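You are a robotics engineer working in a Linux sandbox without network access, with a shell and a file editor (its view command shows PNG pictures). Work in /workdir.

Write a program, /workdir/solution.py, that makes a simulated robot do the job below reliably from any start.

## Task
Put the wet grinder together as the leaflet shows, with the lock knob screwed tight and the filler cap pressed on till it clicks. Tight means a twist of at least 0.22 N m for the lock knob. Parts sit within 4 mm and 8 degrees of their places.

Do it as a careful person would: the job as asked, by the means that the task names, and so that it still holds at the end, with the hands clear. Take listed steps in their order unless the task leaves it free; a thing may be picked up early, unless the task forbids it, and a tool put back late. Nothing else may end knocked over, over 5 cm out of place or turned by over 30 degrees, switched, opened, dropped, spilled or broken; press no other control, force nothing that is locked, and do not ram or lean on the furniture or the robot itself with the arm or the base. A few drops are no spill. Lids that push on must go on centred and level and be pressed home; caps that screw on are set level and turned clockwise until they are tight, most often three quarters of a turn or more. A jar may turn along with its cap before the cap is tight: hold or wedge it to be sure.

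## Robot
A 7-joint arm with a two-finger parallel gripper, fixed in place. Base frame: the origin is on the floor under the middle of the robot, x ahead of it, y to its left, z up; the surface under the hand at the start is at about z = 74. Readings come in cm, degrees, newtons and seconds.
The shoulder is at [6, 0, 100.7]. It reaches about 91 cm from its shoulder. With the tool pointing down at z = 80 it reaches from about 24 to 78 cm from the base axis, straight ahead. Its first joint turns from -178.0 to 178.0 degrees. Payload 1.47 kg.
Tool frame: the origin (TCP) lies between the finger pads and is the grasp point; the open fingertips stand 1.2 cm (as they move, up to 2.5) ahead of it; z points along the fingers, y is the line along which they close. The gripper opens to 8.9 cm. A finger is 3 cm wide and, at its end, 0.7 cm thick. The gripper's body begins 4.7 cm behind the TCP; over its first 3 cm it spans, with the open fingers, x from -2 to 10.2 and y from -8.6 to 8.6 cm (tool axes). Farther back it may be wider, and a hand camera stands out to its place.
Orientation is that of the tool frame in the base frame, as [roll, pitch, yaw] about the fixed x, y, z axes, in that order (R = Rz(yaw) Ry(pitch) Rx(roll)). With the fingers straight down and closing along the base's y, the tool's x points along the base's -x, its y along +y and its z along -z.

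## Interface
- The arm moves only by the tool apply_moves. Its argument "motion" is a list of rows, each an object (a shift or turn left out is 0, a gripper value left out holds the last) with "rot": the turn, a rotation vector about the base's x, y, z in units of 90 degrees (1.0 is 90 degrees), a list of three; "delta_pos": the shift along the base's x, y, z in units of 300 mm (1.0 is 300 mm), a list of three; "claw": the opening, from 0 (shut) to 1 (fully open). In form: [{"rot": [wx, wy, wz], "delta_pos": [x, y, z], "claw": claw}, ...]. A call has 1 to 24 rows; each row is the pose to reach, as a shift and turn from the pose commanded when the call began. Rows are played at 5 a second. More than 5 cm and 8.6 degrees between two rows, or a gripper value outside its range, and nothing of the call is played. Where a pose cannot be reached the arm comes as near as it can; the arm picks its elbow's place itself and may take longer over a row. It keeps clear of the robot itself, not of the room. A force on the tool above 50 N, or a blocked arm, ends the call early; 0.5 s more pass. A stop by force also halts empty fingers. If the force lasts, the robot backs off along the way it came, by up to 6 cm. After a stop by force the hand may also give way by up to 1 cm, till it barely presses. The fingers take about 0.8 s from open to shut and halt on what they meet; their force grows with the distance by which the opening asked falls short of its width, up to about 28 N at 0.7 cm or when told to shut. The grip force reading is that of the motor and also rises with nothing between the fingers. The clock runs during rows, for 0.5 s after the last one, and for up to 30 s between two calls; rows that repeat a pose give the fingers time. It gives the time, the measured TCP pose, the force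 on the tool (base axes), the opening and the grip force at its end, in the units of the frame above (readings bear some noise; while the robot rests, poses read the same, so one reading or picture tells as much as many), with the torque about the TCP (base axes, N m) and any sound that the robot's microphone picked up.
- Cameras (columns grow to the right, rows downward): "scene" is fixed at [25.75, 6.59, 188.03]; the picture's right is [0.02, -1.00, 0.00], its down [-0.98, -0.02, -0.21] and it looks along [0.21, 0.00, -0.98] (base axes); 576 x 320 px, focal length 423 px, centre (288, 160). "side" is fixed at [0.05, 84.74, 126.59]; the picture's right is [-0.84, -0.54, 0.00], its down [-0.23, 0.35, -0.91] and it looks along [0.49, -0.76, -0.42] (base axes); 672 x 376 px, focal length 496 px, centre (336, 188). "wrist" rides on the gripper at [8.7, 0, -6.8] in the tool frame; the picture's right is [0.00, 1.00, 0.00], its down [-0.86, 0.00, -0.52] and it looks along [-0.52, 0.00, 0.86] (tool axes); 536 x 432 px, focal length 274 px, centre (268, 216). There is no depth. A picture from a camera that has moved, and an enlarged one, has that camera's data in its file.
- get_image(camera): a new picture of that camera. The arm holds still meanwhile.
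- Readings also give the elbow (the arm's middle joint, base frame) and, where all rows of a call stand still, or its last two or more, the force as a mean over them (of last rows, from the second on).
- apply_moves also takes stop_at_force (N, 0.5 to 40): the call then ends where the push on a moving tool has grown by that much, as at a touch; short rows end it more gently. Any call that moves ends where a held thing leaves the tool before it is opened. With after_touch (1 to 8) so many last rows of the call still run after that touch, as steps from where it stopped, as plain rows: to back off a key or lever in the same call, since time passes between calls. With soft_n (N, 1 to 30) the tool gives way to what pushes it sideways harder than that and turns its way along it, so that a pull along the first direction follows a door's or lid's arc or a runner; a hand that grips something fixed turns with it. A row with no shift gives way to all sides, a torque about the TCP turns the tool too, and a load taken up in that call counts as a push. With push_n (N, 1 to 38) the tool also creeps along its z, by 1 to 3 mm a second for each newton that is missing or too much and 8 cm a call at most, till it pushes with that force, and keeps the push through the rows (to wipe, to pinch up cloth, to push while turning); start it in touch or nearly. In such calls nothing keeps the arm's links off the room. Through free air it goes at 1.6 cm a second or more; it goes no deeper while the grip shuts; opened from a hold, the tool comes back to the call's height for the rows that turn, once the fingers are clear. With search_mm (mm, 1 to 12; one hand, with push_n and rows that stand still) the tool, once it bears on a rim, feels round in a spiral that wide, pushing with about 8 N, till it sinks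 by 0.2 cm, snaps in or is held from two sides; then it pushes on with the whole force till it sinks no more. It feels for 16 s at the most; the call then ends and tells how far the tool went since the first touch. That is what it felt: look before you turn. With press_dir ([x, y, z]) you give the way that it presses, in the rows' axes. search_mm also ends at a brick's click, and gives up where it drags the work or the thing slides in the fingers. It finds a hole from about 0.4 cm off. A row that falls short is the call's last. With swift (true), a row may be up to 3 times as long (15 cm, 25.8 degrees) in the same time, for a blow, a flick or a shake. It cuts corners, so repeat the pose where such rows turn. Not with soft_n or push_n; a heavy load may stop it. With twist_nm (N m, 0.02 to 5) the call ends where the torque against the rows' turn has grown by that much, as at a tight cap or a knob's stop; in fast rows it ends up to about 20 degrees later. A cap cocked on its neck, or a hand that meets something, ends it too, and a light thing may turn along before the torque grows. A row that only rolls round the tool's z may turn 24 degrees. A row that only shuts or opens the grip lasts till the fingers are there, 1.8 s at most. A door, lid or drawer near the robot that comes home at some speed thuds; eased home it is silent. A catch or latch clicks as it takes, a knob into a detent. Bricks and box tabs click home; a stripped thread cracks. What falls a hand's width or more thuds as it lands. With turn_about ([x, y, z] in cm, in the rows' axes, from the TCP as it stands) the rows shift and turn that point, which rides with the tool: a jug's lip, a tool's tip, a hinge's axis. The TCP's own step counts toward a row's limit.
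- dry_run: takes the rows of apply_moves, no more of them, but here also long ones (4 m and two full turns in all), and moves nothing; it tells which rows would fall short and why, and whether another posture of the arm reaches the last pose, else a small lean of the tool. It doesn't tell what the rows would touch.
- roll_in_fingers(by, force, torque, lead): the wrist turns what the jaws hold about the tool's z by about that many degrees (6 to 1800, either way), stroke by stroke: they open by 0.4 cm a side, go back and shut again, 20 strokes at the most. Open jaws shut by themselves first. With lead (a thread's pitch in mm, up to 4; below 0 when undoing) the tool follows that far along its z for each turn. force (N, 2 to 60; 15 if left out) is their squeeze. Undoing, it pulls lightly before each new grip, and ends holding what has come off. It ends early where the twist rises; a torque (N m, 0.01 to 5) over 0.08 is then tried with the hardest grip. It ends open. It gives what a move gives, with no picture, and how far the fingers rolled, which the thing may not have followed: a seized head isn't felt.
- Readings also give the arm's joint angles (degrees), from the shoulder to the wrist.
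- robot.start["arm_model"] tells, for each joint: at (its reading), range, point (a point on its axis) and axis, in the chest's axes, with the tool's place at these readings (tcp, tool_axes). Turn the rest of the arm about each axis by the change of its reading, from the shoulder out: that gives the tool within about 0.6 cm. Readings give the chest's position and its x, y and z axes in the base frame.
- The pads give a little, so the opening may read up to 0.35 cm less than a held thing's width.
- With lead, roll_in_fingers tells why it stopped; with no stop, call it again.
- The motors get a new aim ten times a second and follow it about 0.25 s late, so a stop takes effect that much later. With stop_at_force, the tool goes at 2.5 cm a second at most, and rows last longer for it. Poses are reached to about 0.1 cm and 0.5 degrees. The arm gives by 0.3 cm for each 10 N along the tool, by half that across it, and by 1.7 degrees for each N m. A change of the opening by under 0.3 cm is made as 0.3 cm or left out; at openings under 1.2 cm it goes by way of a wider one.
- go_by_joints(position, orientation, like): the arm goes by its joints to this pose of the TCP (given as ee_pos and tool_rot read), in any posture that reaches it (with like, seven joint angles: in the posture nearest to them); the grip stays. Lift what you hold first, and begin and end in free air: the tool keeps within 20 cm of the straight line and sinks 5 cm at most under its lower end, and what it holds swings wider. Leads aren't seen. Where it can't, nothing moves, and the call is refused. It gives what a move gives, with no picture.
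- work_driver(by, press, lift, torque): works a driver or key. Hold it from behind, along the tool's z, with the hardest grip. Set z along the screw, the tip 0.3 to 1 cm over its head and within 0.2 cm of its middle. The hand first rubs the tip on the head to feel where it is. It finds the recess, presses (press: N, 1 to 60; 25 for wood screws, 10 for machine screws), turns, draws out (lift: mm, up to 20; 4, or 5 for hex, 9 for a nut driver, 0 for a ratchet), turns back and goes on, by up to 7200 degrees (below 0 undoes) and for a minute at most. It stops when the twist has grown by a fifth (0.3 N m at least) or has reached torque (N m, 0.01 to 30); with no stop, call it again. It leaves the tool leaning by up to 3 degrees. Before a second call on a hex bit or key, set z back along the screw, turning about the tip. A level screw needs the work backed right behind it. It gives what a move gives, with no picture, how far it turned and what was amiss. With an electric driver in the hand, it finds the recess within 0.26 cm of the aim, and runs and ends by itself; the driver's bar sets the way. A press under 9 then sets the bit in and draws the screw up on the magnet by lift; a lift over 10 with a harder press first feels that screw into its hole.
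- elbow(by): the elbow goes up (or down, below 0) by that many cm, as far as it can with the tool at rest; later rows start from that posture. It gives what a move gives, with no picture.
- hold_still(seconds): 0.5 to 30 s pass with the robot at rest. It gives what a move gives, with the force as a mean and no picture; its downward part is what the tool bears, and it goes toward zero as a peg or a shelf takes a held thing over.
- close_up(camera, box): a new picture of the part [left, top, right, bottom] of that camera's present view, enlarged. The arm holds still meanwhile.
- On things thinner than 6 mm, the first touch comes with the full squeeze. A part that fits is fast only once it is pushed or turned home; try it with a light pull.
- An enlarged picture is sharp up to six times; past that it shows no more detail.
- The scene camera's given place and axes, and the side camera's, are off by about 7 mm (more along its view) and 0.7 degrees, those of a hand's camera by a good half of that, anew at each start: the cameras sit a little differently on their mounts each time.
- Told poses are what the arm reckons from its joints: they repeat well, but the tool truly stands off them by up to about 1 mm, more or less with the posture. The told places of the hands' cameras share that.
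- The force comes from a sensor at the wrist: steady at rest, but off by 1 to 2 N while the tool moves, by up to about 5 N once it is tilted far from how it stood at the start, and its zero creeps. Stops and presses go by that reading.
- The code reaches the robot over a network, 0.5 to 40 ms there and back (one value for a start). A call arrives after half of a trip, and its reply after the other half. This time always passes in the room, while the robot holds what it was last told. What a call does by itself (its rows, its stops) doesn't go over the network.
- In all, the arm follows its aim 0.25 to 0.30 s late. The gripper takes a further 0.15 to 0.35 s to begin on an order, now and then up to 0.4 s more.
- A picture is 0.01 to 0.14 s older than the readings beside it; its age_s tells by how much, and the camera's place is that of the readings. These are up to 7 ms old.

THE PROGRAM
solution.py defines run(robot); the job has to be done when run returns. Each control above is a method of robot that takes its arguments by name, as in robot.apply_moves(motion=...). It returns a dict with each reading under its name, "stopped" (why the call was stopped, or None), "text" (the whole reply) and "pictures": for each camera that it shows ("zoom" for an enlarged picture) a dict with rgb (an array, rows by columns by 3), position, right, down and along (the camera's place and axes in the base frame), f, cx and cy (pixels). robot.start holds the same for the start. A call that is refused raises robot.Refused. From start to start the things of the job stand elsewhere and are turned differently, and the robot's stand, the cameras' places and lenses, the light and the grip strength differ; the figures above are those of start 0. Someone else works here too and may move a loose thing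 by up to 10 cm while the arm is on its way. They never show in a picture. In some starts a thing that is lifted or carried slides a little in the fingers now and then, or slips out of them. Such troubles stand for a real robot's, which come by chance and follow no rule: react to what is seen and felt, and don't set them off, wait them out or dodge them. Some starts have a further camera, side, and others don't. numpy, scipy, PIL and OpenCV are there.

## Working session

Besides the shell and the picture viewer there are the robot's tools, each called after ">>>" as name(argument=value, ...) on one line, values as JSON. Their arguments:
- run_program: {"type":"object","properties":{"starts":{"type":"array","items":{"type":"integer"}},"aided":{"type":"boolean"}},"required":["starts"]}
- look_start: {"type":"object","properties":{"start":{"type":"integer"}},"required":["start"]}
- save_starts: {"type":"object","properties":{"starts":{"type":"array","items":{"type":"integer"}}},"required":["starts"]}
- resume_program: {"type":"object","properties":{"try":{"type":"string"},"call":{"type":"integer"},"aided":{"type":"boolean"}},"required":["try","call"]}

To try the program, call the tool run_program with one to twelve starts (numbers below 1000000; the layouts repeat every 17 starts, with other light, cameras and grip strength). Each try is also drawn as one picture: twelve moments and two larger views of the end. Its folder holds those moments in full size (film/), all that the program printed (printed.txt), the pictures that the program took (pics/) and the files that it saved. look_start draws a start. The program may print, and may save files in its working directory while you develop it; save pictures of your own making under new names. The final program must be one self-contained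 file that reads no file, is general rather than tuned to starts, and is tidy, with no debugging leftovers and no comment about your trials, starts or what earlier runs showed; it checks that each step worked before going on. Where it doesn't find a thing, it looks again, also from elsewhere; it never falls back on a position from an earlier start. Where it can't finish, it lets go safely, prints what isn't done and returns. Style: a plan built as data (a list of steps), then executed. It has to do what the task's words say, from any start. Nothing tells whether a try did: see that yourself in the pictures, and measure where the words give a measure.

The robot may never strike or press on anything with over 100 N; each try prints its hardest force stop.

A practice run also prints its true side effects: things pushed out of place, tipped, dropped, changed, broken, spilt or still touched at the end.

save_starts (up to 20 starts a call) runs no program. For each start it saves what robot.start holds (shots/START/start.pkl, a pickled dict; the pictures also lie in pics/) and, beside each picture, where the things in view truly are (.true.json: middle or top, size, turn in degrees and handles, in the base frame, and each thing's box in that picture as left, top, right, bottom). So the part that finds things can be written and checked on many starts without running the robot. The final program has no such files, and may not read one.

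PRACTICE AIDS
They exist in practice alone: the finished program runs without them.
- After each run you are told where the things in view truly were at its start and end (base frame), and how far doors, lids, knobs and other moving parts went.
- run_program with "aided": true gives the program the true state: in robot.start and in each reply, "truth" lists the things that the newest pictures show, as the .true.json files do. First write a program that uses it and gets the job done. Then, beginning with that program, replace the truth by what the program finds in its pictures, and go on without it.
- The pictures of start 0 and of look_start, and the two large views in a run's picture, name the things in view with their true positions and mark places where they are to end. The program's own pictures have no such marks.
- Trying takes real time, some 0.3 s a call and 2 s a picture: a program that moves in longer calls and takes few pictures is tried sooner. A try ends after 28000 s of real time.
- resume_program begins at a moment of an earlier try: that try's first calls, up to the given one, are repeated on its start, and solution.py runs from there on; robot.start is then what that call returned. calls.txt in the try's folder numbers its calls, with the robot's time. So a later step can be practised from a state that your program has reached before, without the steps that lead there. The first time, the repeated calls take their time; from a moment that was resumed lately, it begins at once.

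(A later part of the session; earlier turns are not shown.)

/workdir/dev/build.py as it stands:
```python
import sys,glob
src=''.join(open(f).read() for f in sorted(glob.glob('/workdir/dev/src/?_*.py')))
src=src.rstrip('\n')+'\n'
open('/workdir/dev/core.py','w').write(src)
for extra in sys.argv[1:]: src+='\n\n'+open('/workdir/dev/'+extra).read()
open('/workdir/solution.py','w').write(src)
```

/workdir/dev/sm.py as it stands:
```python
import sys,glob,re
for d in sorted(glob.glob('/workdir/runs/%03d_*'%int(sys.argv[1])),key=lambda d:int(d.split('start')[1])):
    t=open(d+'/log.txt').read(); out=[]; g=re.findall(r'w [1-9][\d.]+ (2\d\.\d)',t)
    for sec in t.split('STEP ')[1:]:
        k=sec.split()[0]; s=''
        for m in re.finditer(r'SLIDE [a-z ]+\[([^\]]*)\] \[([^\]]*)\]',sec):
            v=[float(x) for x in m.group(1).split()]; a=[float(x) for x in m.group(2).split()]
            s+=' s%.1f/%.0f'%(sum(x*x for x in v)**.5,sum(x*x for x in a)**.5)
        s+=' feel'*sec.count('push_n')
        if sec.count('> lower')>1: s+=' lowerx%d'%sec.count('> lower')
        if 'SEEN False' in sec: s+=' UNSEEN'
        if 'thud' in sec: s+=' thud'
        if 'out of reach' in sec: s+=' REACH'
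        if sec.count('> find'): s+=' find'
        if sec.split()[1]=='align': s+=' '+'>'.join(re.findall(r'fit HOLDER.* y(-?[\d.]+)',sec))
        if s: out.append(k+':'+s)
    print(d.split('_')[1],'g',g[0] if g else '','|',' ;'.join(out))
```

>>> run_program(starts=[101,109,110,111,112,113,114,115,116,117,118,119])

```text
start 101: the program ran to its end; ended at 932 s after 551 calls; force stops 0; side effects: none; picture: runs/057_start101/film.png
truly, at the start (base frame, cm): wet grinder middle [42.3, 36.4, 85.6], turned -48.0 degrees; drive ring middle [61.5, 28.3, 75.0], turned -45.0 degrees; grinder drum middle [17.4, 45.6, 79.4], turned -44.0 degrees; nylon washer middle [69.7, 20.2, 75.4], turned -45.0 degrees; roller holder middle [56.2, 20.9, 77.3], turned -45.0 degrees; roller stone middle [44.8, 11.0, 78.2], turned -45.0 degrees; batter wiper middle [50.0, 15.8, 77.7], turned -135.0 degrees; roller stone middle [51.4, 4.5, 78.2], turned -45.0 degrees; batter wiper middle [55.7, 10.1, 77.7], turned -135.0 degrees; pressure plate middle [63.1, 14.7, 75.2], turned -45.0 degrees; steel spring middle [65.6, 23.5, 75.3], turned -45.0 degrees; drum lid middle [33.1, 69.0, 77.9], turned -23.0 degrees; lock knob middle [67.2, 33.2, 75.5], turned -45.0 degrees; filler cap middle [73.7, 26.3, 75.1], turned -45.0 degrees; teal tray middle [59.0, 18.0, 76.7], turned -45.0 degrees
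truly, at the end (base frame, cm): wet grinder middle [42.3, 36.4, 85.6], turned -48.0 degrees; grinder drum middle [38.7, 33.1, 88.1], turned -61.0 degrees; roller holder middle [38.7, 33.0, 89.4], turned -49.0 degrees; roller stone middle [42.1, 29.3, 88.3], turned -46.0 degrees; batter wiper middle [43.2, 37.0, 88.1], turned -49.0 degrees; roller stone middle [35.1, 36.9, 88.3], turned 134.0 degrees; batter wiper middle [34.2, 29.1, 88.1], turned 131.0 degrees; pressure plate middle [38.6, 33.1, 93.2], turned -13.0 degrees; steel spring middle [38.7, 33.1, 94.9], turned -24.0 degrees; drum lid middle [38.6, 33.0, 96.6], turned -42.0 degrees; filler cap middle [38.6, 33.0, 100.2], turned 2.0 degrees
place lid: it slipped out of the fingers

start 109: the program ran to its end; ended at 862 s after 493 calls; force stops 0; side effects: none; picture: runs/057_start109/film.png
truly, at the start (base frame, cm): wet grinder middle [52.1, 11.5, 85.6], turned -87.0 degrees; drive ring middle [64.0, -9.8, 75.0], turned -91.0 degrees; grinder drum middle [45.3, 40.7, 79.4], turned -89.0 degrees; nylon washer middle [63.7, -21.3, 75.4], turned -91.0 degrees; roller holder middle [54.9, -11.1, 77.3], turned -91.0 degrees; roller stone middle [40.0, -9.7, 78.2], turned -91.0 degrees; batter wiper middle [47.0, -10.2, 77.7], turned 179.0 degrees; roller stone middle [39.8, -19.0, 78.2], turned -91.0 degrees; batter wiper middle [46.8, -18.2, 77.7], turned 179.0 degrees; pressure plate middle [55.3, -20.3, 75.2], turned -91.0 degrees; steel spring middle [63.3, -16.1, 75.3], turned -91.0 degrees; drum lid middle [70.3, 41.2, 77.9], turned -76.0 degrees; lock knob middle [71.5, -10.5, 75.5], turned -91.0 degrees; filler cap middle [71.0, -20.0, 75.1], turned -91.0 degrees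; teal tray middle [54.9, -15.1, 76.7], turned -91.0 degrees
truly, at the end (base frame, cm): wet grinder middle [52.1, 11.5, 85.6], turned -87.0 degrees; grinder drum middle [47.2, 11.2, 88.1], turned -130.0 degrees; nylon washer middle [47.1, 11.3, 91.3], turned -60.0 degrees; roller holder middle [47.1, 11.2, 89.4], turned -87.0 degrees; roller stone middle [47.5, 6.2, 88.3], turned -85.0 degrees; batter wiper middle [53.1, 11.6, 88.1], turned -87.0 degrees; roller stone middle [46.7, 16.4, 88.3], turned 95.0 degrees; batter wiper middle [41.2, 10.9, 88.1], turned 93.0 degrees; pressure plate middle [47.2, 11.2, 93.2], turned -57.0 degrees; steel spring middle [47.0, 11.2, 94.9], turned -56.0 degrees; drum lid middle [47.2, 11.3, 96.6], turned -91.0 degrees; lock knob middle [47.1, 11.2, 97.0], turned -116.0 degrees; filler cap middle [47.2, 11.3, 100.1], turned 63.0 degrees
place drive ring: it slipped out of the fingers

start 110: the program ran to its end; ended at 896 s after 524 calls; force stops 0; side effects: none; picture: runs/057_start110/film.png
truly, at the start (base frame, cm): wet grinder middle [32.6, 41.1, 85.6], turned -41.0 degrees; drive ring middle [56.0, 35.6, 75.0], turned -48.0 degrees; grinder drum middle [9.0, 54.2, 79.4], turned -38.0 degrees; nylon washer middle [63.6, 27.0, 75.4], turned -48.0 degrees; roller holder middle [50.3, 28.5, 77.3], turned -48.0 degrees; roller stone middle [38.3, 19.3, 78.2], turned -48.0 degrees; batter wiper middle [43.8, 23.7, 77.7], turned -138.0 degrees; roller stone middle [44.5, 12.4, 78.2], turned -48.0 degrees; batter wiper middle [49.1, 17.7, 77.7], turned -138.0 degrees; pressure plate middle [56.8, 21.9, 75.2], turned -48.0 degrees; steel spring middle [59.8, 30.5, 75.3], turned -48.0 degrees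; drum lid middle [25.0, 75.0, 77.9], turned -51.0 degrees; lock knob middle [61.9, 40.2, 75.5], turned -48.0 degrees; filler cap middle [68.0, 32.9, 75.1], turned -48.0 degrees
truly, at the end (base frame, cm): wet grinder middle [32.6, 41.1, 85.6], turned -41.0 degrees; grinder drum middle [29.4, 37.4, 88.1], turned -48.0 degrees; roller holder middle [29.4, 37.4, 89.4], turned -42.0 degrees; roller stone middle [25.5, 40.8, 88.3], turned 140.0 degrees; batter wiper middle [33.5, 41.8, 88.1], turned -42.0 degrees; roller stone middle [33.3, 34.1, 88.3], turned -40.0 degrees; batter wiper middle [25.4, 32.9, 88.1], turned 138.0 degrees; pressure plate middle [29.4, 37.4, 93.2], turned -11.0 degrees; drum lid middle [29.5, 37.4, 96.6], turned -65.0 degrees; lock knob middle [29.4, 37.4, 97.0], turned -80.0 degrees; filler cap middle [29.5, 37.4, 100.1], turned 69.0 degrees
place drum: it slipped out of the fingers
place lid: it slipped out of the fingers

start 111: the program ran to its end; ended at 913 s after 527 calls; force stops 0; side effects: none; picture: runs/057_start111/film.png
truly, at the start (base frame, cm): wet grinder middle [53.2, 6.3, 85.6], turned -89.0 degrees; drive ring middle [63.5, -13.9, 75.0], turned -91.0 degrees; grinder drum middle [44.5, 32.0, 79.4], turned -91.0 degrees; nylon washer middle [63.4, -25.4, 75.4], turned -91.0 degrees; roller holder middle [54.5, -15.3, 77.3], turned -91.0 degrees; roller stone middle [39.5, -14.0, 78.2], turned -91.0 degrees; batter wiper middle [46.5, -14.4, 77.7], turned 179.0 degrees; roller stone middle [39.4, -23.3, 78.2], turned -91.0 degrees; batter wiper middle [46.4, -22.4, 77.7], turned 179.0 degrees; pressure plate middle [54.9, -24.5, 75.2], turned -91.0 degrees; steel spring middle [62.9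, -20.2, 75.3], turned -91.0 degrees; drum lid middle [69.0, 31.7, 77.9], turned -82.0 degrees; lock knob middle [71.0, -14.5, 75.5], turned -91.0 degrees; filler cap middle [70.6, -24.0, 75.1], turned -91.0 degrees
truly, at the end (base frame, cm): wet grinder middle [53.2, 6.3, 85.6], turned -89.0 degrees; drive ring middle [48.3, 6.3, 82.1], turned 31.0 degrees; grinder drum middle [48.3, 6.2, 88.1], turned -136.0 degrees; nylon washer middle [48.3, 6.2, 91.3], turned -62.0 degrees; roller holder middle [48.3, 6.2, 89.4], turned -89.0 degrees; roller stone middle [48.6, 1.1, 88.3], turned -87.0 degrees; batter wiper middle [54.3, 6.4, 88.1], turned -89.0 degrees; roller stone middle [48.1, 11.3, 88.3], turned 94.0 degrees; batter wiper middle [42.3, 6.1, 88.1], turned 91.0 degrees; pressure plate middle [48.3, 6.1, 93.2], turned -63.0 degrees; steel spring middle [48.2, 6.2, 94.9], turned -62.0 degrees; drum lid middle [48.4, 6.2, 96.6], turned -99.0 degrees; lock knob middle [48.3, 6.2, 97.0], turned -121.0 degrees; filler cap middle [48.4, 6.2, 100.1], turned 58.0 degrees
place roller holder: it slipped out of the fingers

start 112: the program ran to its end; ended at 855 s after 499 calls; force stops 0; side effects: none; picture: runs/057_start112/film.png
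truly, at the start (base frame, cm): wet grinder middle [39.2, -29.9, 85.6], turned -135.0 degrees; drive ring middle [31.8, -50.9, 75.0], turned -135.0 degrees; grinder drum middle [51.5, -5.4, 79.4], turned -132.0 degrees; nylon washer middle [23.7, -59.0, 75.4], turned -135.0 degrees; roller holder middle [24.4, -45.6, 77.3], turned -135.0 degrees; roller stone middle [14.6, -34.2, 78.2], turned -135.0 degrees; batter wiper middle [19.3, -39.4, 77.7], turned 135.0 degrees; roller stone middle [8.0, -40.8, 78.2], turned -135.0 degrees; batter wiper middle [13.6, -45.1, 77.7], turned 135.0 degrees; pressure plate middle [18.2, -52.5, 75.2], turned -135.0 degrees; steel spring middle [27.0, -55.0, 75.3], turned -135.0 degrees; drum lid middle [70.4, -22.4, 77.9], turned -144.0 degrees; lock knob middle [36.8, -56.6, 75.5], turned -135.0 degrees; filler cap middle [29.8, -63.1, 75.1], turned -135.0 degrees
truly, at the end (base frame, cm): wet grinder middle [39.2, -29.9, 85.6], turned -135.0 degrees; drive ring middle [35.8, -26.4, 82.1], turned -25.0 degrees; grinder drum middle [35.8, -26.4, 88.1], turned 177.0 degrees; nylon washer middle [35.7, -26.4, 91.3], turned -104.0 degrees; roller holder middle [35.8, -26.4, 89.4], turned -135.0 degrees; roller stone middle [32.3, -30.1, 88.3], turned -132.0 degrees; batter wiper middle [39.9, -30.7, 88.1], turned -135.0 degrees; roller stone middle [39.2, -22.7, 88.3], turned 48.0 degrees; batter wiper middle [31.5, -22.2, 88.1], turned 45.0 degrees; pressure plate middle [35.7, -26.4, 93.2], turned -100.0 degrees; steel spring middle [35.7, -26.4, 94.9], turned -107.0 degrees; drum lid middle [35.8, -26.4, 96.6], turned -166.0 degrees; lock knob middle [35.7, -26.4, 97.0], turned -158.0 degrees; filler cap middle [35.8, -26.4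, 100.1], turned 18.0 degrees

start 113: the program ran to its end; ended at 858 s after 507 calls; force stops 0; side effects: none; picture: runs/057_start113/film.png
truly, at the start (base frame, cm): wet grinder middle [48.4, -29.7, 85.6], turned -134.0 degrees; drive ring middle [37.8, -51.6, 75.0], turned -136.0 degrees; grinder drum middle [58.0, -4.9, 79.4], turned -135.0 degrees; nylon washer middle [29.5, -59.6, 75.4], turned -136.0 degrees; roller holder middle [30.5, -46.2, 77.3], turned -136.0 degrees; roller stone middle [20.9, -34.6, 78.2], turned -136.0 degrees; batter wiper middle [25.5, -39.9, 77.7], turned 134.0 degrees; roller stone middle [14.2, -41.1, 78.2], turned -136.0 degrees; batter wiper middle [19.7, -45.5, 77.7], turned 134.0 degrees; pressure plate middle [24.2, -52.9, 75.2], turned -136.0 degrees; steel spring middle [32.9, -55.7, 75.3], turned -136.0 degrees; drum lid middle [78.9, -21.3, 77.9], turned -125.0 degrees; lock knob middle [42.7, -57.4, 75.5], turned -136.0 degrees; filler cap middle [35.6, -63.8, 75.1], turned -136.0 degrees
truly, at the end (base frame, cm): wet grinder middle [48.4, -29.7, 85.6], turned -134.0 degrees; grinder drum middle [45.0, -26.3, 88.1], turned -177.0 degrees; nylon washer middle [44.9, -26.3, 91.3], turned -105.0 degrees; roller holder middle [44.9, -26.3, 89.4], turned -134.0 degrees; roller stone middle [41.5, -30.1, 88.3], turned -132.0 degrees; batter wiper middle [49.3, -30.4, 88.1], turned -134.0 degrees; roller stone middle [48.3, -22.5, 88.3], turned 48.0 degrees; batter wiper middle [40.6, -22.1, 88.1], turned 46.0 degrees; pressure plate middle [44.9, -26.4, 93.2], turned -102.0 degrees; drum lid middle [45.0, -26.4, 96.6], turned -140.0 degrees; lock knob middle [44.9, -26.3, 97.0],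 turned -160.0 degrees; filler cap middle [45.0, -26.4, 100.1], turned -163.0 degrees

start 114: the program ran to its end; ended at 885 s after 502 calls; force stops 0; side effects: none; picture: runs/057_start114/film.png
truly, at the start (base frame, cm): wet grinder middle [51.3, 10.8, 85.6], turned -86.0 degrees; drive ring middle [59.9, -9.1, 75.0], turned -88.0 degrees; grinder drum middle [40.2, 39.6, 79.4], turned -87.0 degrees; nylon washer middle [60.2, -20.6, 75.4], turned -88.0 degrees; roller holder middle [50.9, -10.9, 77.3], turned -88.0 degrees; roller stone middle [35.9, -10.2, 78.2], turned -88.0 degrees; batter wiper middle [42.9, -10.3, 77.7], turned -178.0 degrees; roller stone middle [36.1, -19.5, 78.2], turned -88.0 degrees; batter wiper middle [43.1, -18.3, 77.7], turned -178.0 degrees; pressure plate middle [51.7, -20.1, 75.2], turned -88.0 degrees; steel spring middle [59.5, -15.5, 75.3], turned -88.0 degrees; drum lid middle [64.4, 40.3, 77.9], turned -87.0 degrees; lock knob middle [67.4, -9.4, 75.5], turned -88.0 degrees; filler cap middle [67.3, -19.0, 75.1], turned -88.0 degrees; teal tray middle [51.0, -14.9, 76.7], turned -88.0 degrees
truly, at the end (base frame, cm): wet grinder middle [51.3, 10.8, 85.6], turned -86.0 degrees; drive ring middle [46.4, 10.5, 82.1], turned 5.0 degrees; grinder drum middle [46.3, 10.4, 88.1], turned -129.0 degrees; roller holder middle [46.4, 10.4, 89.4], turned -86.0 degrees; roller stone middle [46.8, 5.4, 88.3], turned -84.0 degrees; batter wiper middle [52.3, 10.8, 88.1], turned -86.0 degrees; roller stone middle [45.9, 15.5, 88.3], turned 96.0 degrees; batter wiper middle [40.4, 10.1, 88.1], turned 94.0 degrees; pressure plate middle [46.3, 10.4, 93.2], turned -56.0 degrees; steel spring middle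 [46.3, 10.5, 94.9], turned -56.0 degrees; drum lid middle [46.4, 10.5, 96.6], turned -107.0 degrees; lock knob middle [46.3, 10.4, 97.0], turned -111.0 degrees; filler cap middle [46.4, 10.5, 100.1], turned 65.0 degrees

start 115: the program ran to its end; ended at 949 s after 552 calls; force stops 0; side effects: none; picture: runs/057_start115/film.png
truly, at the start (base frame, cm): wet grinder middle [60.4, 2.2, 85.6], turned -87.0 degrees; drive ring middle [68.5, -19.1, 75.0], turned -92.0 degrees; grinder drum middle [49.9, 28.8, 79.4], turned -83.0 degrees; nylon washer middle [68.1, -30.6, 75.4], turned -92.0 degrees; roller holder middle [59.5, -20.2, 77.3], turned -92.0 degrees; roller stone middle [44.5, -18.5, 78.2], turned -92.0 degrees; batter wiper middle [51.5, -19.1, 77.7], turned 178.0 degrees; roller stone middle [44.1, -27.8, 78.2], turned -92.0 degrees; batter wiper middle [51.2, -27.1, 77.7], turned 178.0 degrees; pressure plate middle [59.6, -29.5, 75.2], turned -92.0 degrees; steel spring middle [67.8, -25.4, 75.3], turned -92.0 degrees; drum lid middle [74.6, 28.2, 77.9], turned -92.0 degrees; lock knob middle [76.0, -19.9, 75.5], turned -92.0 degrees; filler cap middle [75.3, -29.4, 75.1], turned -92.0 degrees
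truly, at the end (base frame, cm): wet grinder middle [60.4, 2.2, 85.6], turned -87.0 degrees; drive ring middle [55.5, 2.0, 82.1], turned 156.0 degrees; grinder drum middle [55.5, 2.0, 88.1], turned -114.0 degrees; roller holder middle [55.5, 2.0, 89.4], turned -86.0 degrees; roller stone middle [55.0, 7.1, 88.3], turned 95.0 degrees; batter wiper middle [61.5, 2.4, 88.1], turned -86.0 degrees; roller stone middle [55.9, -3.0, 88.3], turned -85.0 degrees; batter wiper middle [49.5, 1.6, 88.1], turned 94.0 degrees; pressure plate middle [55.4, 2.0, 93.2], turned -61.0 degrees; steel spring middle [55.4, 2.0, 94.9], turned -68.0 degrees; drum lid middle [55.5, 2.0, 96.6], turned -113.0 degrees; lock knob middle [55.4, 2.0, 97.0], turned -167.0 degrees; filler cap middle [55.5, 2.0, 100.1], turned -71.0 degrees
place filler cap: it is not where it was

start 116: the program ran to its end; ended at 874 s after 508 calls; force stops 0; side effects: none; picture: runs/057_start116/film.png
truly, at the start (base frame, cm): wet grinder middle [29.4, 45.5, 85.6], turned -43.0 degrees; drive ring middle [51.2, 37.9, 75.0], turned -44.0 degrees; grinder drum middle [6.1, 57.0, 79.4], turned -41.0 degrees; nylon washer middle [59.5, 30.0, 75.4], turned -44.0 degrees; roller holder middle [46.1, 30.4, 77.3], turned -44.0 degrees; roller stone middle [34.9, 20.3, 78.2], turned -44.0 degrees; batter wiper middle [40.0, 25.2, 77.7], turned -134.0 degrees; roller stone middle [41.6, 13.9, 78.2], turned -44.0 degrees; batter wiper middle [45.7, 19.6, 77.7], turned -134.0 degrees; pressure plate middle [53.0, 24.4, 75.2], turned -44.0 degrees; steel spring middle [55.4, 33.2, 75.3], turned -44.0 degrees; drum lid middle [21.4, 78.1, 77.9], turned -45.0 degrees; lock knob middle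 [56.7, 43.0, 75.5], turned -44.0 degrees; filler cap middle [63.4, 36.2, 75.1], turned -44.0 degrees; teal tray middle [48.9, 27.6, 76.7], turned -44.0 degrees
truly, at the end (base frame, cm): wet grinder middle [29.4, 45.5, 85.6], turned -43.0 degrees; grinder drum middle [26.0, 41.8, 88.1], turned -80.0 degrees; roller holder middle [26.0, 41.9, 89.4], turned -43.0 degrees; roller stone middle [29.8, 38.5, 88.3], turned -41.0 degrees; batter wiper middle [30.1, 46.3, 88.1], turned -43.0 degrees; roller stone middle [22.1, 45.3, 88.3], turned 139.0 degrees; batter wiper middle [21.8, 37.5, 88.1], turned 137.0 degrees; pressure plate middle [26.0, 41.8, 93.2], turned -6.0 degrees; drum lid middle [26.0, 41.9, 96.6], turned -58.0 degrees; lock knob middle [26.0, 41.8, 97.0], turned -75.0 degrees; filler cap middle [26.0, 41.9, 100.1], turned 129.0 degrees

start 117: the program ran to its end; ended at 864 s after 496 calls; force stops 0; side effects: none; picture: runs/057_start117/film.png
truly, at the start (base frame, cm): wet grinder middle [50.0, 8.4, 85.6], turned -92.0 degrees; drive ring middle [59.5, -13.8, 75.0], turned -89.0 degrees; grinder drum middle [39.5, 33.7, 79.4], turned -92.0 degrees; nylon washer middle [59.7, -25.3, 75.4], turned -89.0 degrees; roller holder middle [50.5, -15.4, 77.3], turned -89.0 degrees; roller stone middle [35.5, -14.5, 78.2], turned -89.0 degrees; batter wiper middle [42.5, -14.8, 77.7], turned -179.0 degrees; roller stone middle [35.7, -23.8, 78.2], turned -89.0 degrees; batter wiper middle [42.6, -22.8, 77.7], turned -179.0 degrees; pressure plate middle [51.2, -24.6, 75.2], turned -89.0 degrees; steel spring middle [59.1, -20.1, 75.3], turned -89.0 degrees; drum lid middle [65.9, 35.1, 77.9], turned -76.0 degrees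; lock knob middle [67.0, -14.2, 75.5], turned -89.0 degrees; filler cap middle [66.9, -23.7, 75.1], turned -89.0 degrees
truly, at the end (base frame, cm): wet grinder middle [50.0, 8.4, 85.6], turned -92.0 degrees; drive ring middle [45.2, 8.5, 82.1], turned 6.0 degrees; grinder drum middle [45.2, 8.5, 88.1], turned -134.0 degrees; roller holder middle [45.1, 8.5, 89.4], turned -91.0 degrees; roller stone middle [45.1, 3.4, 88.3], turned -89.0 degrees; batter wiper middle [51.1, 8.4, 88.1], turned -91.0 degrees; roller stone middle [45.1, 13.6, 88.3], turned 91.0 degrees; batter wiper middle [39.1, 8.6, 88.1], turned 89.0 degrees; pressure plate middle [45.1, 8.5, 93.2], turned -60.0 degrees; drum lid middle [45.2, 8.6, 96.6], turned -95.0 degrees; lock knob middle [45.1, 8.5, 97.0], turned -124.0 degrees; filler cap middle [45.2, 8.6, 100.1], turned 71.0 degrees

start 118: the program ran to its end; ended at 917 s after 542 calls; force stops 0; side effects: none; picture: runs/057_start118/film.png
truly, at the start (base frame, cm): wet grinder middle [42.3, 36.4, 85.6], turned -48.0 degrees; drive ring middle [61.5, 28.3, 75.0], turned -45.0 degrees; grinder drum middle [17.4, 45.6, 79.4], turned -44.0 degrees; nylon washer middle [69.7, 20.2, 75.4], turned -45.0 degrees; roller holder middle [56.2, 20.9, 77.3], turned -45.0 degrees; roller stone middle [44.8, 11.0, 78.2], turned -45.0 degrees; batter wiper middle [50.0, 15.8, 77.7], turned -135.0 degrees; roller stone middle [51.4, 4.5, 78.2], turned -45.0 degrees; batter wiper middle [55.7, 10.1, 77.7], turned -135.0 degrees; pressure plate middle [63.1, 14.7, 75.2], turned -45.0 degrees; steel spring middle [65.6, 23.5, 75.3], turned -45.0 degrees; drum lid middle [33.1, 69.0, 77.9], turned -23.0 degrees;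 lock knob middle [67.2, 33.2, 75.5], turned -45.0 degrees; filler cap middle [73.7, 26.3, 75.1], turned -45.0 degrees
truly, at the end (base frame, cm): wet grinder middle [42.3, 36.4, 85.6], turned -48.0 degrees; grinder drum middle [38.7, 33.1, 88.1], turned -74.0 degrees; nylon washer middle [38.7, 33.1, 91.3], turned -17.0 degrees; roller holder middle [38.7, 33.0, 89.4], turned -47.0 degrees; roller stone middle [42.2, 29.4, 88.3], turned -46.0 degrees; batter wiper middle [43.0, 37.2, 88.1], turned -47.0 degrees; roller stone middle [35.2, 36.6, 88.3], turned 135.0 degrees; batter wiper middle [34.3, 28.9, 88.1], turned 133.0 degrees; pressure plate middle [38.7, 33.1, 93.2], turned -12.0 degrees; drum lid middle [38.8, 33.1, 96.6], turned -41.0 degrees; filler cap middle [38.8, 33.1, 100.1], turned 21.0 degrees

start 119: the program ran to its end; ended at 866 s after 499 calls; force stops 0; side effects: none; picture: runs/057_start119/film.png
truly, at the start (base frame, cm): wet grinder middle [49.3, 10.5, 85.6], turned -87.0 degrees; drive ring middle [60.3, -9.5, 75.0], turned -91.0 degrees; grinder drum middle [39.8, 37.6, 79.4], turned -88.0 degrees; nylon washer middle [60.2, -21.0, 75.4], turned -91.0 degrees; roller holder middle [51.3, -10.9, 77.3], turned -91.0 degrees; roller stone middle [36.3, -9.6, 78.2], turned -91.0 degrees; batter wiper middle [43.3, -10.0, 77.7], turned 179.0 degrees; roller stone middle [36.2, -18.9, 78.2], turned -91.0 degrees; batter wiper middle [43.2, -18.0, 77.7], turned 179.0 degrees; pressure plate middle [51.7, -20.1, 75.2], turned -91.0 degrees; steel spring middle [59.8, -15.8, 75.3], turned -91.0 degrees; drum lid middle [63.5, 37.2, 77.9], turned -94.0 degrees; lock knob middle [67.8, -10.1, 75.5], turned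 -91.0 degrees; filler cap middle [67.4, -19.6, 75.1], turned -91.0 degrees; teal tray middle [51.3, -14.9, 76.7], turned -91.0 degrees
truly, at the end (base frame, cm): wet grinder middle [49.3, 10.5, 85.6], turned -87.0 degrees; grinder drum middle [44.4, 10.2, 88.1], turned -129.0 degrees; roller holder middle [44.4, 10.3, 89.4], turned -87.0 degrees; roller stone middle [44.8, 5.2, 88.3], turned -84.0 degrees; batter wiper middle [50.3, 10.6, 88.1], turned -87.0 degrees; roller stone middle [43.9, 15.4, 88.3], turned 96.0 degrees; batter wiper middle [38.4, 9.9, 88.1], turned 93.0 degrees; pressure plate middle [44.4, 10.2, 93.2], turned -55.0 degrees; steel spring middle [44.3, 10.3, 94.9], turned -56.0 degrees; drum lid middle [44.5, 10.3, 96.6], turned -109.0 degrees; filler cap middle [44.5, 10.3, 100.2], turned -99.0 degrees
```

```bash
cd /workdir/dev; python sm.py 57
```

```text
start101 g 25.7 | 0: s0.5/0 lowerx2 ;1: s0.6/0 ;4: -135.6 ;8: s0.3/5 feel ;13: thud
start109 g 27.6 | 0: thud ;4: -174.2 ;7: s0.2/5
start110 g 22.6 | 1: s1.2/0 s0.5/0 ;4: -129.1 ;7: s0.2/6 ;10: s0.3/0 feel ;13: thud
start111 g 20.4 | 1: s0.2/0 s0.2/0 feel ;4: -176.2
start112 g 27.7 | 1: s0.3/0 s1.0/0 ;4: 138.3 ;7: s0.1/1
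start113 g 24.5 | 1: s0.1/0 s0.8/0 ;4: 138.7
start114 g 23.4 | 1: s0.2/0 ;4: -173.6
start115 g 27.8 | 0: lowerx2 ;4: -174.3
start116 g 22.5 | 1: s0.6/0 ;4: -130.5
start117 g 27.5 | 1: s0.4/0 ;4: -178.7
start118 g 27.2 | 0: lowerx2 ;4: -135.1
start119 g 27.4 | 1: s0.1/1 ;4: -173.8
```

```bash
cd /workdir/dev; python build.py; sed -n 1,520p /workdir/solution.py
```

```text
"""Put the wet grinder together as its leaflet shows.

Every part is found with the wrist camera by fitting its outline, picked with a grip that is
checked against a height map of the table, lowered onto its seat under a force guard and
looked at again once it is released.  Lengths are in cm, angles in degrees; a pose is a 4x4 matrix.
"""
from contextlib import suppress
from dataclasses import dataclass
from itertools import product
from typing import Callable, Optional

import cv2
import numpy as np
from numpy.linalg import inv, norm
from scipy.spatial.transform import Rotation

TABLE = 74.0
SHOULDER = np.array([6.0, 0.0, 100.7])
LEAST_STRETCH, FULL_STRETCH = 14.0, 63.5
FULL_OPENING = 8.89
UP = np.array([0.0, 0.0, 1.0])


class Trouble(Exception):
    """Something did not work out; the step may be tried again."""


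# ---------------------------------------------------------------- poses

def rigid(place, rotation):
    pose = np.eye(4)
    pose[:3, :3], pose[:3, 3] = rotation.as_matrix(), place
    return pose


def frame(place=(0, 0, 0), yaw=0.0, pitch=0.0, roll=0.0):
    return rigid(place, Rotation.from_euler('xyz', [roll, pitch, yaw], degrees=True))


def nudge(change):
    """The pose given by a shift and a rotation vector."""
    return rigid(change[:3], Rotation.from_rotvec(np.radians(change[3:6])))


def turn_between(start, goal):
    return np.degrees(Rotation.from_matrix(goal[:3, :3] @ start[:3, :3].T).as_rotvec())


def mapped(pose, points):
    return np.asarray(points, float) @ pose[:3, :3].T + pose[:3, 3]


def shifted(pose, shift):
    return frame(shift) @ pose


def lifted(pose, height):
    return shifted(pose, height * UP)


def swung(pose, pivot, turn):
    """The pose after a rotation (as a vector) about a point."""
    return nudge([*pivot, *turn]) @ shifted(pose, -np.asarray(pivot))


def wrap(angle):
    return (angle + 180.0) % 360.0 - 180.0


def direction(angle):
    return np.array([np.cos(np.radians(angle)), np.sin(np.radians(angle)), 0.0])


def angle_of(vector):
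    return np.degrees(np.arctan2(vector[1], vector[0]))


def yaw_of(pose):
    return wrap(angle_of(pose[:, 1]) - 90.0)


def bearing(place):
    return angle_of(place - SHOULDER)


def distance(pose, other):
    return norm(pose[:3, 3] - other[:3, 3])


def apart(pose, other):
    """The distance as seen from above."""
    return norm(pose[:2, 3] - other[:2, 3])


def hand(place, heading, pitch=0.0):
    """A tool pose with the fingers down.  The camera looks toward heading; pitch lowers it."""
    return frame(place, heading, 180.0 - pitch)


def fingertip(opening):
    """How far the fingertips stand ahead of the TCP."""
    return np.sqrt(5.5 ** 2 - (opening / 2 - 0.9) ** 2) - 3.0


# ---------------------------------------------------------------- shapes
# An outline is an array of points with their tangents, as seen from an eye in the thing's frame.

def arc(radius, z, count=36, span=(0, 360), lobes=0.0):
    a = np.radians(span[0] + (span[1] - span[0]) * (np.arange(count) + 0.5) / count)
    outward, along = np.c_[np.cos(a), np.sin(a), 0 * a], np.c_[-np.sin(a), np.cos(a), 0 * a]
    r = (radius + lobes * np.cos(6 * a))[:, None]
    return np.c_[r * outward + z * UP, r * along - 6 * lobes * np.sin(6 * a)[:, None] * outward]


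def stroke(start, end, count=5, inset=0.15):
    start, run = np.array(start, float), np.subtract(end, start)
    share = np.linspace(inset, 1 - inset, count)[:, None]
    return np.c_[start + share * run, np.tile(run, (count, 1))]


def rectangle(half_x, half_y, z, middle=(0, 0), count=5, inset=0.18):
    corners = [(middle[0] + i * half_x, middle[1] + j * half_y, z)
               for i, j in ((1, 1), (-1, 1), (-1, -1), (1, -1))]
    return np.vstack([stroke(corners[k - 1], corners[k], count, inset) for k in range(4)])


def near_side(radius, eye, share=1.0):
    """The span of angles of an upright cylinder that an eye sees."""
    half = share * np.degrees(np.arccos(min(1.0, radius / max(norm(eye[:2]), 1e-6))))
    return angle_of(eye) - half, angle_of(eye) + half


def flanks(radius, top, bottom, eye, count=3, foot=0):
    """The sides of an upright cylinder, and the near arc of its foot, where the eye sees them."""
    if norm(eye[:2]) < radius + 0.15 * abs(eye[2]):
        return np.zeros((0, 6))
    span = near_side(radius, eye)
    sides = [stroke(radius * direction(a) + top * UP, radius * direction(a) + bottom * UP, count)
             for a in span]
    return np.vstack(sides + [arc(radius, bottom, foot, span)] if foot else sides)


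def ring_outline(eye):
    return np.vstack([arc(2.66, 0), arc(1.11, 0, 18), flanks(2.67, 0, -1.2, eye, 2, 10)])


def drum_outline(eye):
    return np.vstack([arc(1.327, 0, 24), arc(0.908, 0, 24), arc(10.1, 2.4, 24)])


def washer_outline(eye):
    return np.vstack([arc(1.373, 0), arc(0.889, 0, 24)])


def holder_outline(eye):
    pegs = [rectangle(0.387, 0.387, -1.347, (x, 0), 2, 0.3) for x in (-3.6, 3.6)]
    prongs = [rectangle(0.2, 0.244, -1.9, (x, y), 1, 0.5) for x in (-1.094, 1.094) for y in (-3.25, 3.25)]
    return np.vstack([rectangle(1.636, 1.636, 0, count=7), arc(0.642, 0, 10), *pegs, *prongs])


def barrel(radius, low, high, eye, count):
    """The silhouette of an upright cylinder, and the whole rim of an end that is well in view."""
    left, right = near_side(radius, eye)
    edges = [stroke(radius * direction(a) + low * UP, radius * direction(a) + high * UP, int(2.5 * (high - low)) + 1)
             for a in (left, right)]
    for end, beyond in ((low, low - eye[2]), (high, eye[2] - high)):
        if beyond > 0:
            edges.append(arc(radius - 0.06, end, count, (right, left + 360)))
        if not 0 < beyond < 0.3 * norm(eye[:2]):
            edges.append(arc(radius - 0.07, end, count, near_side(radius, eye, 0.85)))
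    return edges


def stone_outline(eye):
    """The axle lies along x, with the button toward -x."""
    eye = eye[[1, 2, 0]]
    edges = barrel(3.8, -2.0, 2.0, eye, 16)
    if eye[2] < 0.38 * norm(eye[:2]) - 3.3:
        edges += barrel(0.9, -3.55, -3.0, eye, 8)
    return np.vstack(edges)[:, [2, 0, 1, 5, 3, 4]]


def wiper_outline(eye):
    """The origin is the top of the sleeve; the blade lies along x."""
    edges = [stroke((0.8, y, -0.1), (5.6, y, -0.1), 8) for y in (-0.233, 0.233)]
    edges += [rectangle(0.74, 0.74, 0, count=4), rectangle(0.469, 0.469, 0, count=3),
              stroke((5.58, -0.15, -0.1), (5.58, 0.15, -0.1), 6)]
    if eye[0] < -4:
        edges += [stroke((-0.74, -0.74, -4.3), (-0.74, 0.74, -4.3), 10)]
    if eye[0] > 7:
        edges += [stroke((5.58, y, -0.1), (5.58, y, -6.6), 5) for y in (-0.233, 0.233)]
        edges += [stroke((5.58, -0.15, z), (5.58, 0.15, z), 4) for z in (-0.1, -6.6)]
    return np.vstack(edges)


def plate_outline(eye):
    return np.vstack([arc(2.841, -1.189), arc(1.141, 0, 24), arc(0.449, 0, 18)])


def spring_outline(eye):
    """From above, both sides of the top turn; from the side, only the silhouette, as all turns look alike."""
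    def wire(turn, side):
        across = np.cross(turn[:, 3:], eye - turn[:, :3])
        return np.c_[turn[:, :3] + side * 0.14 * across / norm(across, axis=1, keepdims=True), turn[:, 3:]]
    sides, (left, right) = flanks(0.86, -0.3, -1.6, eye, 5), near_side(0.86, eye)
    if not len(sides):
        return np.vstack([wire(arc(0.72, -0.24, 24), side) for side in (1, -1)])
    return np.vstack([sides, wire(arc(0.72, -0.24, 14, (right, left + 360)), 1),
                      wire(arc(0.72, -1.6, 12, (left, right)), 1)])


def knob_outline(eye):
    return np.vstack([arc(1.9, -0.17, 42, lobes=0.075), arc(1.71, 0, 36, lobes=0.065),
                      flanks(1.9, -0.3, -2.2, eye, 2, 10)])


def lid_outline(eye):
    return np.vstack([arc(2.5, 0), arc(2.187, 0), arc(10.6, -7.0, 24)])


def cap_outline(eye):
    return np.vstack([arc(2.8, -0.1, 48), flanks(2.81, -0.2, -1.4, eye, 2, 14)])


def tray_outline(eye):
    return rectangle(20.92, 9.92, 1.2, count=14, inset=0.1)


def grinder_outline(eye):
    """The origin is on the table under the spindle; the motor lies toward x."""
    sides = [stroke((-9.5, y, z), (19, y, z), 16, 0) for y in (-11.03, 11.03) for z in [6.7 if eye[1] / y < 1 else 1]]
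    return np.vstack([*sides, stroke((-10.9, -11, 6.7), (-10.9, 11, 6.7), 12), arc(0.85, 17, 10),
                      stroke((20.2, -8, 13), (20.2, 8, 13), 10), stroke((12.3, -8, 7.4), (12.3, 8, 7.4), 12)])


def stud_outline(eye):
    """The origin is the tip of the spindle."""
    return np.vstack([arc(0.3, 0, 24), flanks(0.4, -0.3, -2.5, eye, 5)])


def post(radius, top, bottom=None, count=24):
    ends = (top,) if bottom is None else (top, bottom)
    return np.vstack([arc(radius, z, count)[:, :3] for z in ends])


def block(xs, ys, zs, spacing=1.0):
    """Points on the faces of a box."""
    axes = [np.linspace(a, b, int(abs(b - a) / spacing) + 2) for a, b in (xs, ys, zs)]
    points = np.stack(np.meshgrid(*axes), -1).reshape(-1, 3)
    return points[((points == points.min(0)) | (points == points.max(0))).any(1)]


def wall(inner, outer, top, bottom, count=36):
    rims = np.stack([arc(r, z, count)[:, :3] for r in (inner, outer) for z in (top, bottom)], 1)
    return [np.vstack([rims[k - 1], rims[k]]) for k in range(count)]


def hue_between(low, high, least_saturation):
    return lambda hue, saturation, value: ((hue - low) % 360 < (high - low) % 360) & (saturation > least_saturation)


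def neutral(low, high, most_saturation=0.42):
    """Greys, with the value given relative to the picture's median."""
    return lambda hue, saturation, value: (saturation < most_saturation) & (value > low) & (value < high)


@dataclass(frozen=True)
class Grip:
    """The fingertips reach depth below the origin, which lies offset toward the camera on the pads."""
    depth: float
    pitch: float = 0.0
    offset: float = 0.0
    heading: float = 0.0
    roll: float = 0.0


@dataclass(frozen=True, eq=False)
class Kind:
    outline: Callable
    colour: Callable
    face: np.ndarray            # points that show the colour
    solids: list                # convex point sets that enclose it
    height: float               # of the origin above what it stands on
    size: float                 # the radius of a close picture
    period: float = 0.0         # it looks the same after this turn; 0 if it is round
    width: float = 0.0          # between the fingers
    gap: float = 1.2            # the fingers open by this much more
    grips: tuple = ()
    step: float = 0.2           # of the grid on which it is sought
    twins: tuple = ()           # poses, in its own frame, that are easily mistaken for it
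    perch: float = 0.0          # it stands this much lower when it is off its peg
    clutter: float = 0.0        # things on it hide patches of its colour of this radius
    least: float = 0.2          # the merit below which a match is taken for chance
    swings: bool = False        # its weight hangs beside the grip
    berth: float = 2.0          # the clearance with which it is carried

    def tool(self, grip):
        """The pose of the tool in the part's frame."""
        tips = frame(roll=grip.roll) @ hand(-grip.depth * UP, grip.heading, grip.pitch)
        return tips @ frame((-grip.offset, 0, -fingertip(self.width)))

    def alike(self):
        """The turns that leave it looking the same."""
        return [frame(yaw=a) for a in np.arange(0, 360, self.period or 6)]


def leaning(depth, low_corner):
    """Upright and leaning grips whose lowest finger corner stays above the depth low_corner."""
    grips = [Grip(depth)]
    for pitch in (-10, -20, -30, 15):
        dip = 0.75 * np.sin(np.radians(abs(pitch)))
        grips.append(Grip(min(depth, low_corner - dip), pitch, 0.8 * np.sign(pitch)))
    return tuple(grips)


RED, ORANGE, TEAL = hue_between(335, 14, 0.35), hue_between(8, 35, 0.62), hue_between(150, 205, 0.3)
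DARK, GREY, PALE = neutral(0.0, 1.0), neutral(0.25, 1.8, 0.35), neutral(0.85, 9.0)

RING = Kind(ring_outline, DARK, post(1.9, 0, count=8), [post(2.7, 0, -1.2)], 1.2, 3.6, width=5.3, gap=0.7,
            grips=(Grip(0.8, 39, 1.15),))
DRUM = Kind(drum_outline, PALE, post(1.12, 0, count=8),
            [post(1.1, 0), post(9.8, -6.5), *wall(10.0, 10.25, 2.4, -8.4), *(post(r, -8.4) for r in (2, 4.5, 7))],
            8.4, 2.6, width=2.7, gap=1.5, grips=(Grip(4.14, -27, -0.08),), step=0.25, least=0.38)
WASHER = Kind(washer_outline, PALE, post(1.13, 0, count=8), [post(1.38, 0, -0.5)], 1.3, 2.3, width=2.77,
              grips=leaning(0.6, 0.9) + (Grip(0.38),), perch=0.8, least=0.3)
HOLDER = Kind(holder_outline, PALE, post(1.15, 0, count=8),
              [block((-1.64, 1.64), (-1.64, 1.64), (0, -5.9)), post(1.92, -0.9), block((-4, 4), (-0.45, 0.45), (-1.35, -5.9)),
               block((-1.35, 1.35), (-3.5, 3.5), (-1.9, -5.9))], 5.9, 4.8, 180, width=3.84, gap=0.9,
              grips=(Grip(1.6),))
STONE = Kind(stone_outline, GREY, np.vstack([arc(3.8, end, 6, (30, 150)) for end in (-1.6, 0, 1.6)])[:, [2, 0, 1]],
             [post(3.8, 2.1, -2.2)[:, [2, 0, 1]], post(0.9, -2.2, -3.55, 8)[:, [2, 0, 1]]], 3.85, 5.4, 360,
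             width=7.58, gap=0.6, step=0.3, twins=(frame(yaw=180),), least=0.14, swings=True,
             grips=tuple(Grip(*way, roll) for way in ((0.8, 0, -0.8, 0), (0.6, 0, 0.8, 180)) for roll in (-6, 6)))
WIPER = Kind(wiper_outline, ORANGE, post(0.62, 0, count=8),
             [block((-0.74, 0.74), (-0.74, 0.74), (0, -4.3)), block((0.7, 5.6), (-0.25, 0.25), (0, -6.6))],
             6.6, 6.0, 360, width=1.48, gap=1.1, step=0.15, swings=True, berth=4.0,
             twins=tuple(frame(yaw=a) for a in (90, 180, 270)),
             grips=(Grip(2.3, 0, 0.6, 0), Grip(2.3, 0, -0.6, 180), Grip(2.0, -15, 0.4, 0), Grip(2.0, -15, -0.6, 180)))
PLATE = Kind(plate_outline, PALE, post(2.0, -1.19, count=8), [post(1.15, 0), post(2.85, -1.19, -1.7)], 1.7, 3.8,
             width=2.33, grips=leaning(0.95, 1.0))
SPRING = Kind(spring_outline, neutral(0.5, 9.0), post(0.75, -0.1, count=8), [post(0.9, 0, -1.8)], 1.8, 2.2,
              width=1.8, gap=0.9, grips=leaning(1.3, 1.55) + (Grip(0.75),), step=0.12)
KNOB = Kind(knob_outline, DARK, post(1.0, 0, count=8), [post(1.98, 0, -2.3)], 2.3, 3.0, 60, width=3.8, gap=1.4,
            grips=leaning(1.3, 1.9))
LID = Kind(lid_outline, neutral(0.9, 9.0, 0.5), post(2.35, 0, count=8),
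           [post(2.5, 0), post(5.5, -1.5), post(8.0, -2.5), post(10.75, -4.0, -7.8, 48)], 7.8, 3.8, width=5.04,
           grips=leaning(1.1, 1.35), step=0.25, least=0.25)
CAP = Kind(cap_outline, RED, post(1.8, 0, count=8), [post(2.82, 0, -1.4)], 1.4, 3.8, width=5.62,
           grips=leaning(1.0, 1.22))
TRAY = Kind(tray_outline, TEAL, post(7.0, 0.4, count=12),
            [block((-21, 21), (y, y * 0.94), (0, 1.3), 50) for y in (-10, 10)]
            + [block((x, x * 0.97), (-10, 10), (0, 1.3), 50) for x in (-21, 21)], 0.0, 24.0, 180, step=0.8,
            clutter=2.0)
GRINDER = Kind(grinder_outline, RED, block((-8, 18), (-8, 8), (7.4, 7.4), 9),
               [block((-11.2, 21), (-11.2, 11.2), (0, 7.4), 50), block((12, 20.8), (-8.8, 8.8), (0, 15), 50),
                post(0.85, 18.3), post(0.4, 23.3)], 0.0, 24.0, 360, step=0.8, twins=(frame((9.8, 0, 0), 180),))
STUD = Kind(stud_outline, PALE, post(0.12, 0, count=4), [], 23.3, 2.0, step=0.06)

TRAY_FLOOR = block((-21, 21), (-10, 10), (0, 0.4), 50)
WIPER_POST = block((-0.8, 0.8), (-0.8, 0.8), (0, 5.4))
LEAFLET = [block((21 + z / 1.9, 48), (-34, 24), (0, z + 2), 99) for z in range(0, 28, 2)]   # in the tray's frame


# ---------------------------------------------------------------- seeing

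def camera_of(picture):
    axes = np.array([picture['right'], picture['down'], picture['along']], float).T
    return rigid(picture['position'], Rotation.from_matrix(axes))


class View:
    """A picture with the pose of its camera and, for the wrist camera, of the fingers."""

    def __init__(self, picture, camera, tool=None, opening=0.0):
        self.rgb = picture['rgb'].astype(np.float32)
        self.smooth = cv2.GaussianBlur(self.rgb, (0, 0), 1.0)
        self.size = np.array(self.rgb.shape[1::-1])
        self.focal, self.middle = picture['f'], np.array([picture['cx'], picture['cy']]) - 0.5
        self.camera, self.tool, self.opening = camera, tool, opening

    def project(self, points, camera=None):
        local = mapped(inv(self.camera if camera is None else camera), points)
        return self.middle + self.focal * local[..., :2] / np.maximum(local[..., 2:], 0.1)

    def scale(self, point):
        """Pixels per cm at a point."""
        return self.focal / max(mapped(inv(self.camera), point)[2], 1.0)

    def inside(self, pixels):
        return ((pixels > 3) & (pixels < self.size - 4)).all(-1)

    def shows(self, points):
        """Which points lie in the picture and are not behind a finger."""
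        shown = self.inside(self.project(points))
        if self.tool is not None:
            eye, points = (mapped(inv(self.tool), p) for p in (self.camera[:3, 3], points))
            for x in (1.55, 0.5, -0.5, -1.55):
                share = (eye[0] - x) / np.maximum(eye[0] - points[:, 0], 1e-6)
                crossing = eye + share[:, None] * (points - eye)
                beside, behind = abs(crossing[:, 1]) - self.opening / 2, fingertip(self.opening) - crossing[:, 2]
                shown &= ~((share < 1) & (behind > 0) & (beside > 0.08) & (beside < np.maximum(1.4, behind - 1.5)))
        return shown

    def outline(self, kind, pose):
        return kind.outline(mapped(inv(pose), self.camera[:3, 3]))

    def trace(self, points, tangents):
        """Pixels of points on an outline, and the unit normals there."""
        pixels = self.project(points)
        along = self.project(points + 1e-3 * tangents) - pixels
        along /= norm(along, axis=-1, keepdims=True) + 1e-12
        return pixels, along[..., ::-1] * (-1, 1)

    def sample(self, image, pixels):
        column, row = np.moveaxis(np.clip(np.rint(pixels), 0, self.size - 1).astype(int), -1, 0)
        return image[row, column] * self.inside(pixels)

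    def mask(self, colour, spread):
        hue, saturation, value = cv2.split(cv2.cvtColor(self.smooth / 255, cv2.COLOR_RGB2HSV))
        mask = colour(hue, saturation, value / np.median(value)).astype(np.uint8)
        return cv2.dilate(mask, np.ones((2 * int(spread + 0.5) + 1,) * 2, np.uint8))

    def edge_field(self, blur):
        """Each pixel's edge normal at twice its angle, as a complex number that nears 1 at strong edges."""
        image = cv2.GaussianBlur(self.rgb, (0, 0), blur)
        slope = cv2.Sobel(image, cv2.CV_32F, 1, 0) + 1j * cv2.Sobel(image, cv2.CV_32F, 0, 1)
        field = (slope ** 2).sum(2) * (blur * 2.5 / 8) ** 2
        contrast = np.sqrt(abs(field)) + 1e-6
        return field / contrast / (contrast + 25.0)

    def match(self, kind, pose, reach):
        """The outline's points in view, the edges found near them, their normals, and which were found."""
        outline = self.outline(kind, pose)
        outline = outline[self.shows(mapped(pose, outline[:, :3]))]
        pixels, normals = self.trace(mapped(pose, outline[:, :3]), outline[:, 3:] @ pose[:3, :3].T)
        if not len(pixels):
            return outline[:, :3], pixels, normals, np.zeros(0, bool)
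        span = max(reach * self.scale(pose[:3, 3]), 1.5)
        offsets = np.arange(-span - 1.5, span + 1.6, 0.5)
        probes = pixels[:, None] + offsets[:, None] * normals[:, None]
        along = (normals[:, ::-1] * (1, -1))[:, None]
        profile = np.mean([cv2.remap(self.smooth, (probes + k * along).astype(np.float32), None, cv2.INTER_LINEAR,
                                     borderMode=cv2.BORDER_REPLICATE) for k in (-3, -1.5, 0, 1.5, 3)], 0)
        slope = norm(profile[:, 2:] - profile[:, :-2], axis=2)
        before, here, after, offsets = slope[:, :-2], slope[:, 1:-1], slope[:, 2:], offsets[2:-2]
        merit = ((here >= after) & (here > before)) * here * np.exp(-(offsets / span) ** 2)
        best = np.arange(len(merit)), merit.argmax(1)
        offset = offsets[best[1]] + 0.25 * (before - after)[best] / np.minimum((before - 2 * here + after)[best], -1e-6)
        return outline[:, :3], pixels + offset[:, None] * normals, normals, merit[best] > 2.0


def search(view, kind, turns, places, step, coloured=False, count=1):
    """The (score, pose) pairs, among these turns and places, where the kind's outline best meets edges."""
    def colour_share(turn, places):
        if not coloured:
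            return np.ones(len(places))
        return view.sample(mask, view.project(places[:, None] + mapped(turn, kind.face))).mean(1)

    places = places[view.shows(places)]
    if not len(places):
        return []
    middle = np.median(places, 0)
    blur, spread = view.scale(middle) * (0.5 * step + np.array([0, kind.clutter]))
    field, mask = view.edge_field(max(blur, 0.7)), coloured and view.mask(kind.colour, spread)
    places = places[colour_share(turns[0], places) > 0.55]
    scores, found = np.zeros((len(turns), len(places))), []
    tiles = np.rint((places - middle)[:, :2] / max(8.0, kind.size)) @ (1, 1000)
    for tile, (row, turn) in product(np.unique(tiles), enumerate(turns)):
        near = places[tiles == tile]
        outline = view.outline(kind, shifted(turn, near.mean(0)))
        pixels, normals = view.trace(near[:, None] + mapped(turn, outline[:, :3]), mapped(turn, outline[:, 3:]))
        agreement = (view.sample(field, pixels) * (normals[..., 0] - 1j * normals[..., 1]) ** 2).real.sum(1)
        shown = np.maximum(view.inside(pixels).sum(1), 0.7 * len(outline))
        scores[row, tiles == tile] = agreement / shown * colour_share(turn, near) ** 2
    while len(found) < count and scores.max(initial=0) > 0:
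        turn, place = np.unravel_index(scores.argmax(), scores.shape)
        found.append((scores[turn, place], shifted(turns[turn], places[place])))
        scores[:, norm(places - places[place], axis=1) < 0.6 * kind.size] = 0
    return found


def fit(views, kind, pose, slack, reach=0.2, mount_slack=(0,) * 6, seeds=None):
    """Move the pose, and the camera's mount if allowed, till the outline lies on the edges in all views.

    The slacks tell how far each of three shifts and three turns is expected to be off; seeds tell where
    each view alone shows the thing.  Gives the pose, the share of the outline that met an edge in the
    worst view, and the change of the mount.
    """
    slack = np.r_[slack, mount_slack].astype(float)
    basis, change = np.diag(slack)[slack > 0], np.zeros((slack > 0).sum())

    def state(change):
        return pose @ nudge((change @ basis)[:6]), nudge((change @ basis)[6:])

    def misses(change):
        thing, mount = state(change)
        return [((view.project(mapped(thing, points), view.camera @ mount) - edges) * normals).sum(1)
                / view.scale(thing[:3, 3]) for view, (points, edges, normals, _) in zip(views, matches)]

    for span in (reach, 0.6 * reach, max(0.35 * reach, 0.05), max(0.2 * reach, 0.04)):
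        thing, mount = state(change)
        seeds = seeds or [view.camera @ inv(view.camera @ mount) @ thing for view in views]
        matches, seeds = [view.match(kind, seed, span) for view, seed in zip(views, seeds)], None
        found = np.concatenate([match[3] for match in matches])
        for _ in range(3):
            miss = np.concatenate(misses(change))
            slope = np.array([np.concatenate(misses(change + 1e-3 * e)) - miss for e in np.eye(len(change))]) / 1e-3
            weight = found / (1 + (3 * miss / span) ** 2) / 0.05 ** 2
            change -= np.linalg.solve(slope * weight @ slope.T + np.eye(len(change)), slope @ (weight * miss) + change)
    thing, mount = state(change)
    shares = [((abs(miss) < max(0.035, 1 / view.scale(thing[:3, 3]))) & match[3]).sum() / max(len(miss), 20)
              for view, match, miss in zip(views, matches, misses(change))]
    return thing, min(shares), mount


def likeness(view, kind, pose, coloured=False):
    """How well a view's edges run along the outline of a thing at this pose, from 0 to 1."""
    place = pose[:3, 3]
    found = search(view, kind, [shifted(pose, -place)], place[None], 0.05, coloured)
    return found[0][0] if found else 0.0
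```

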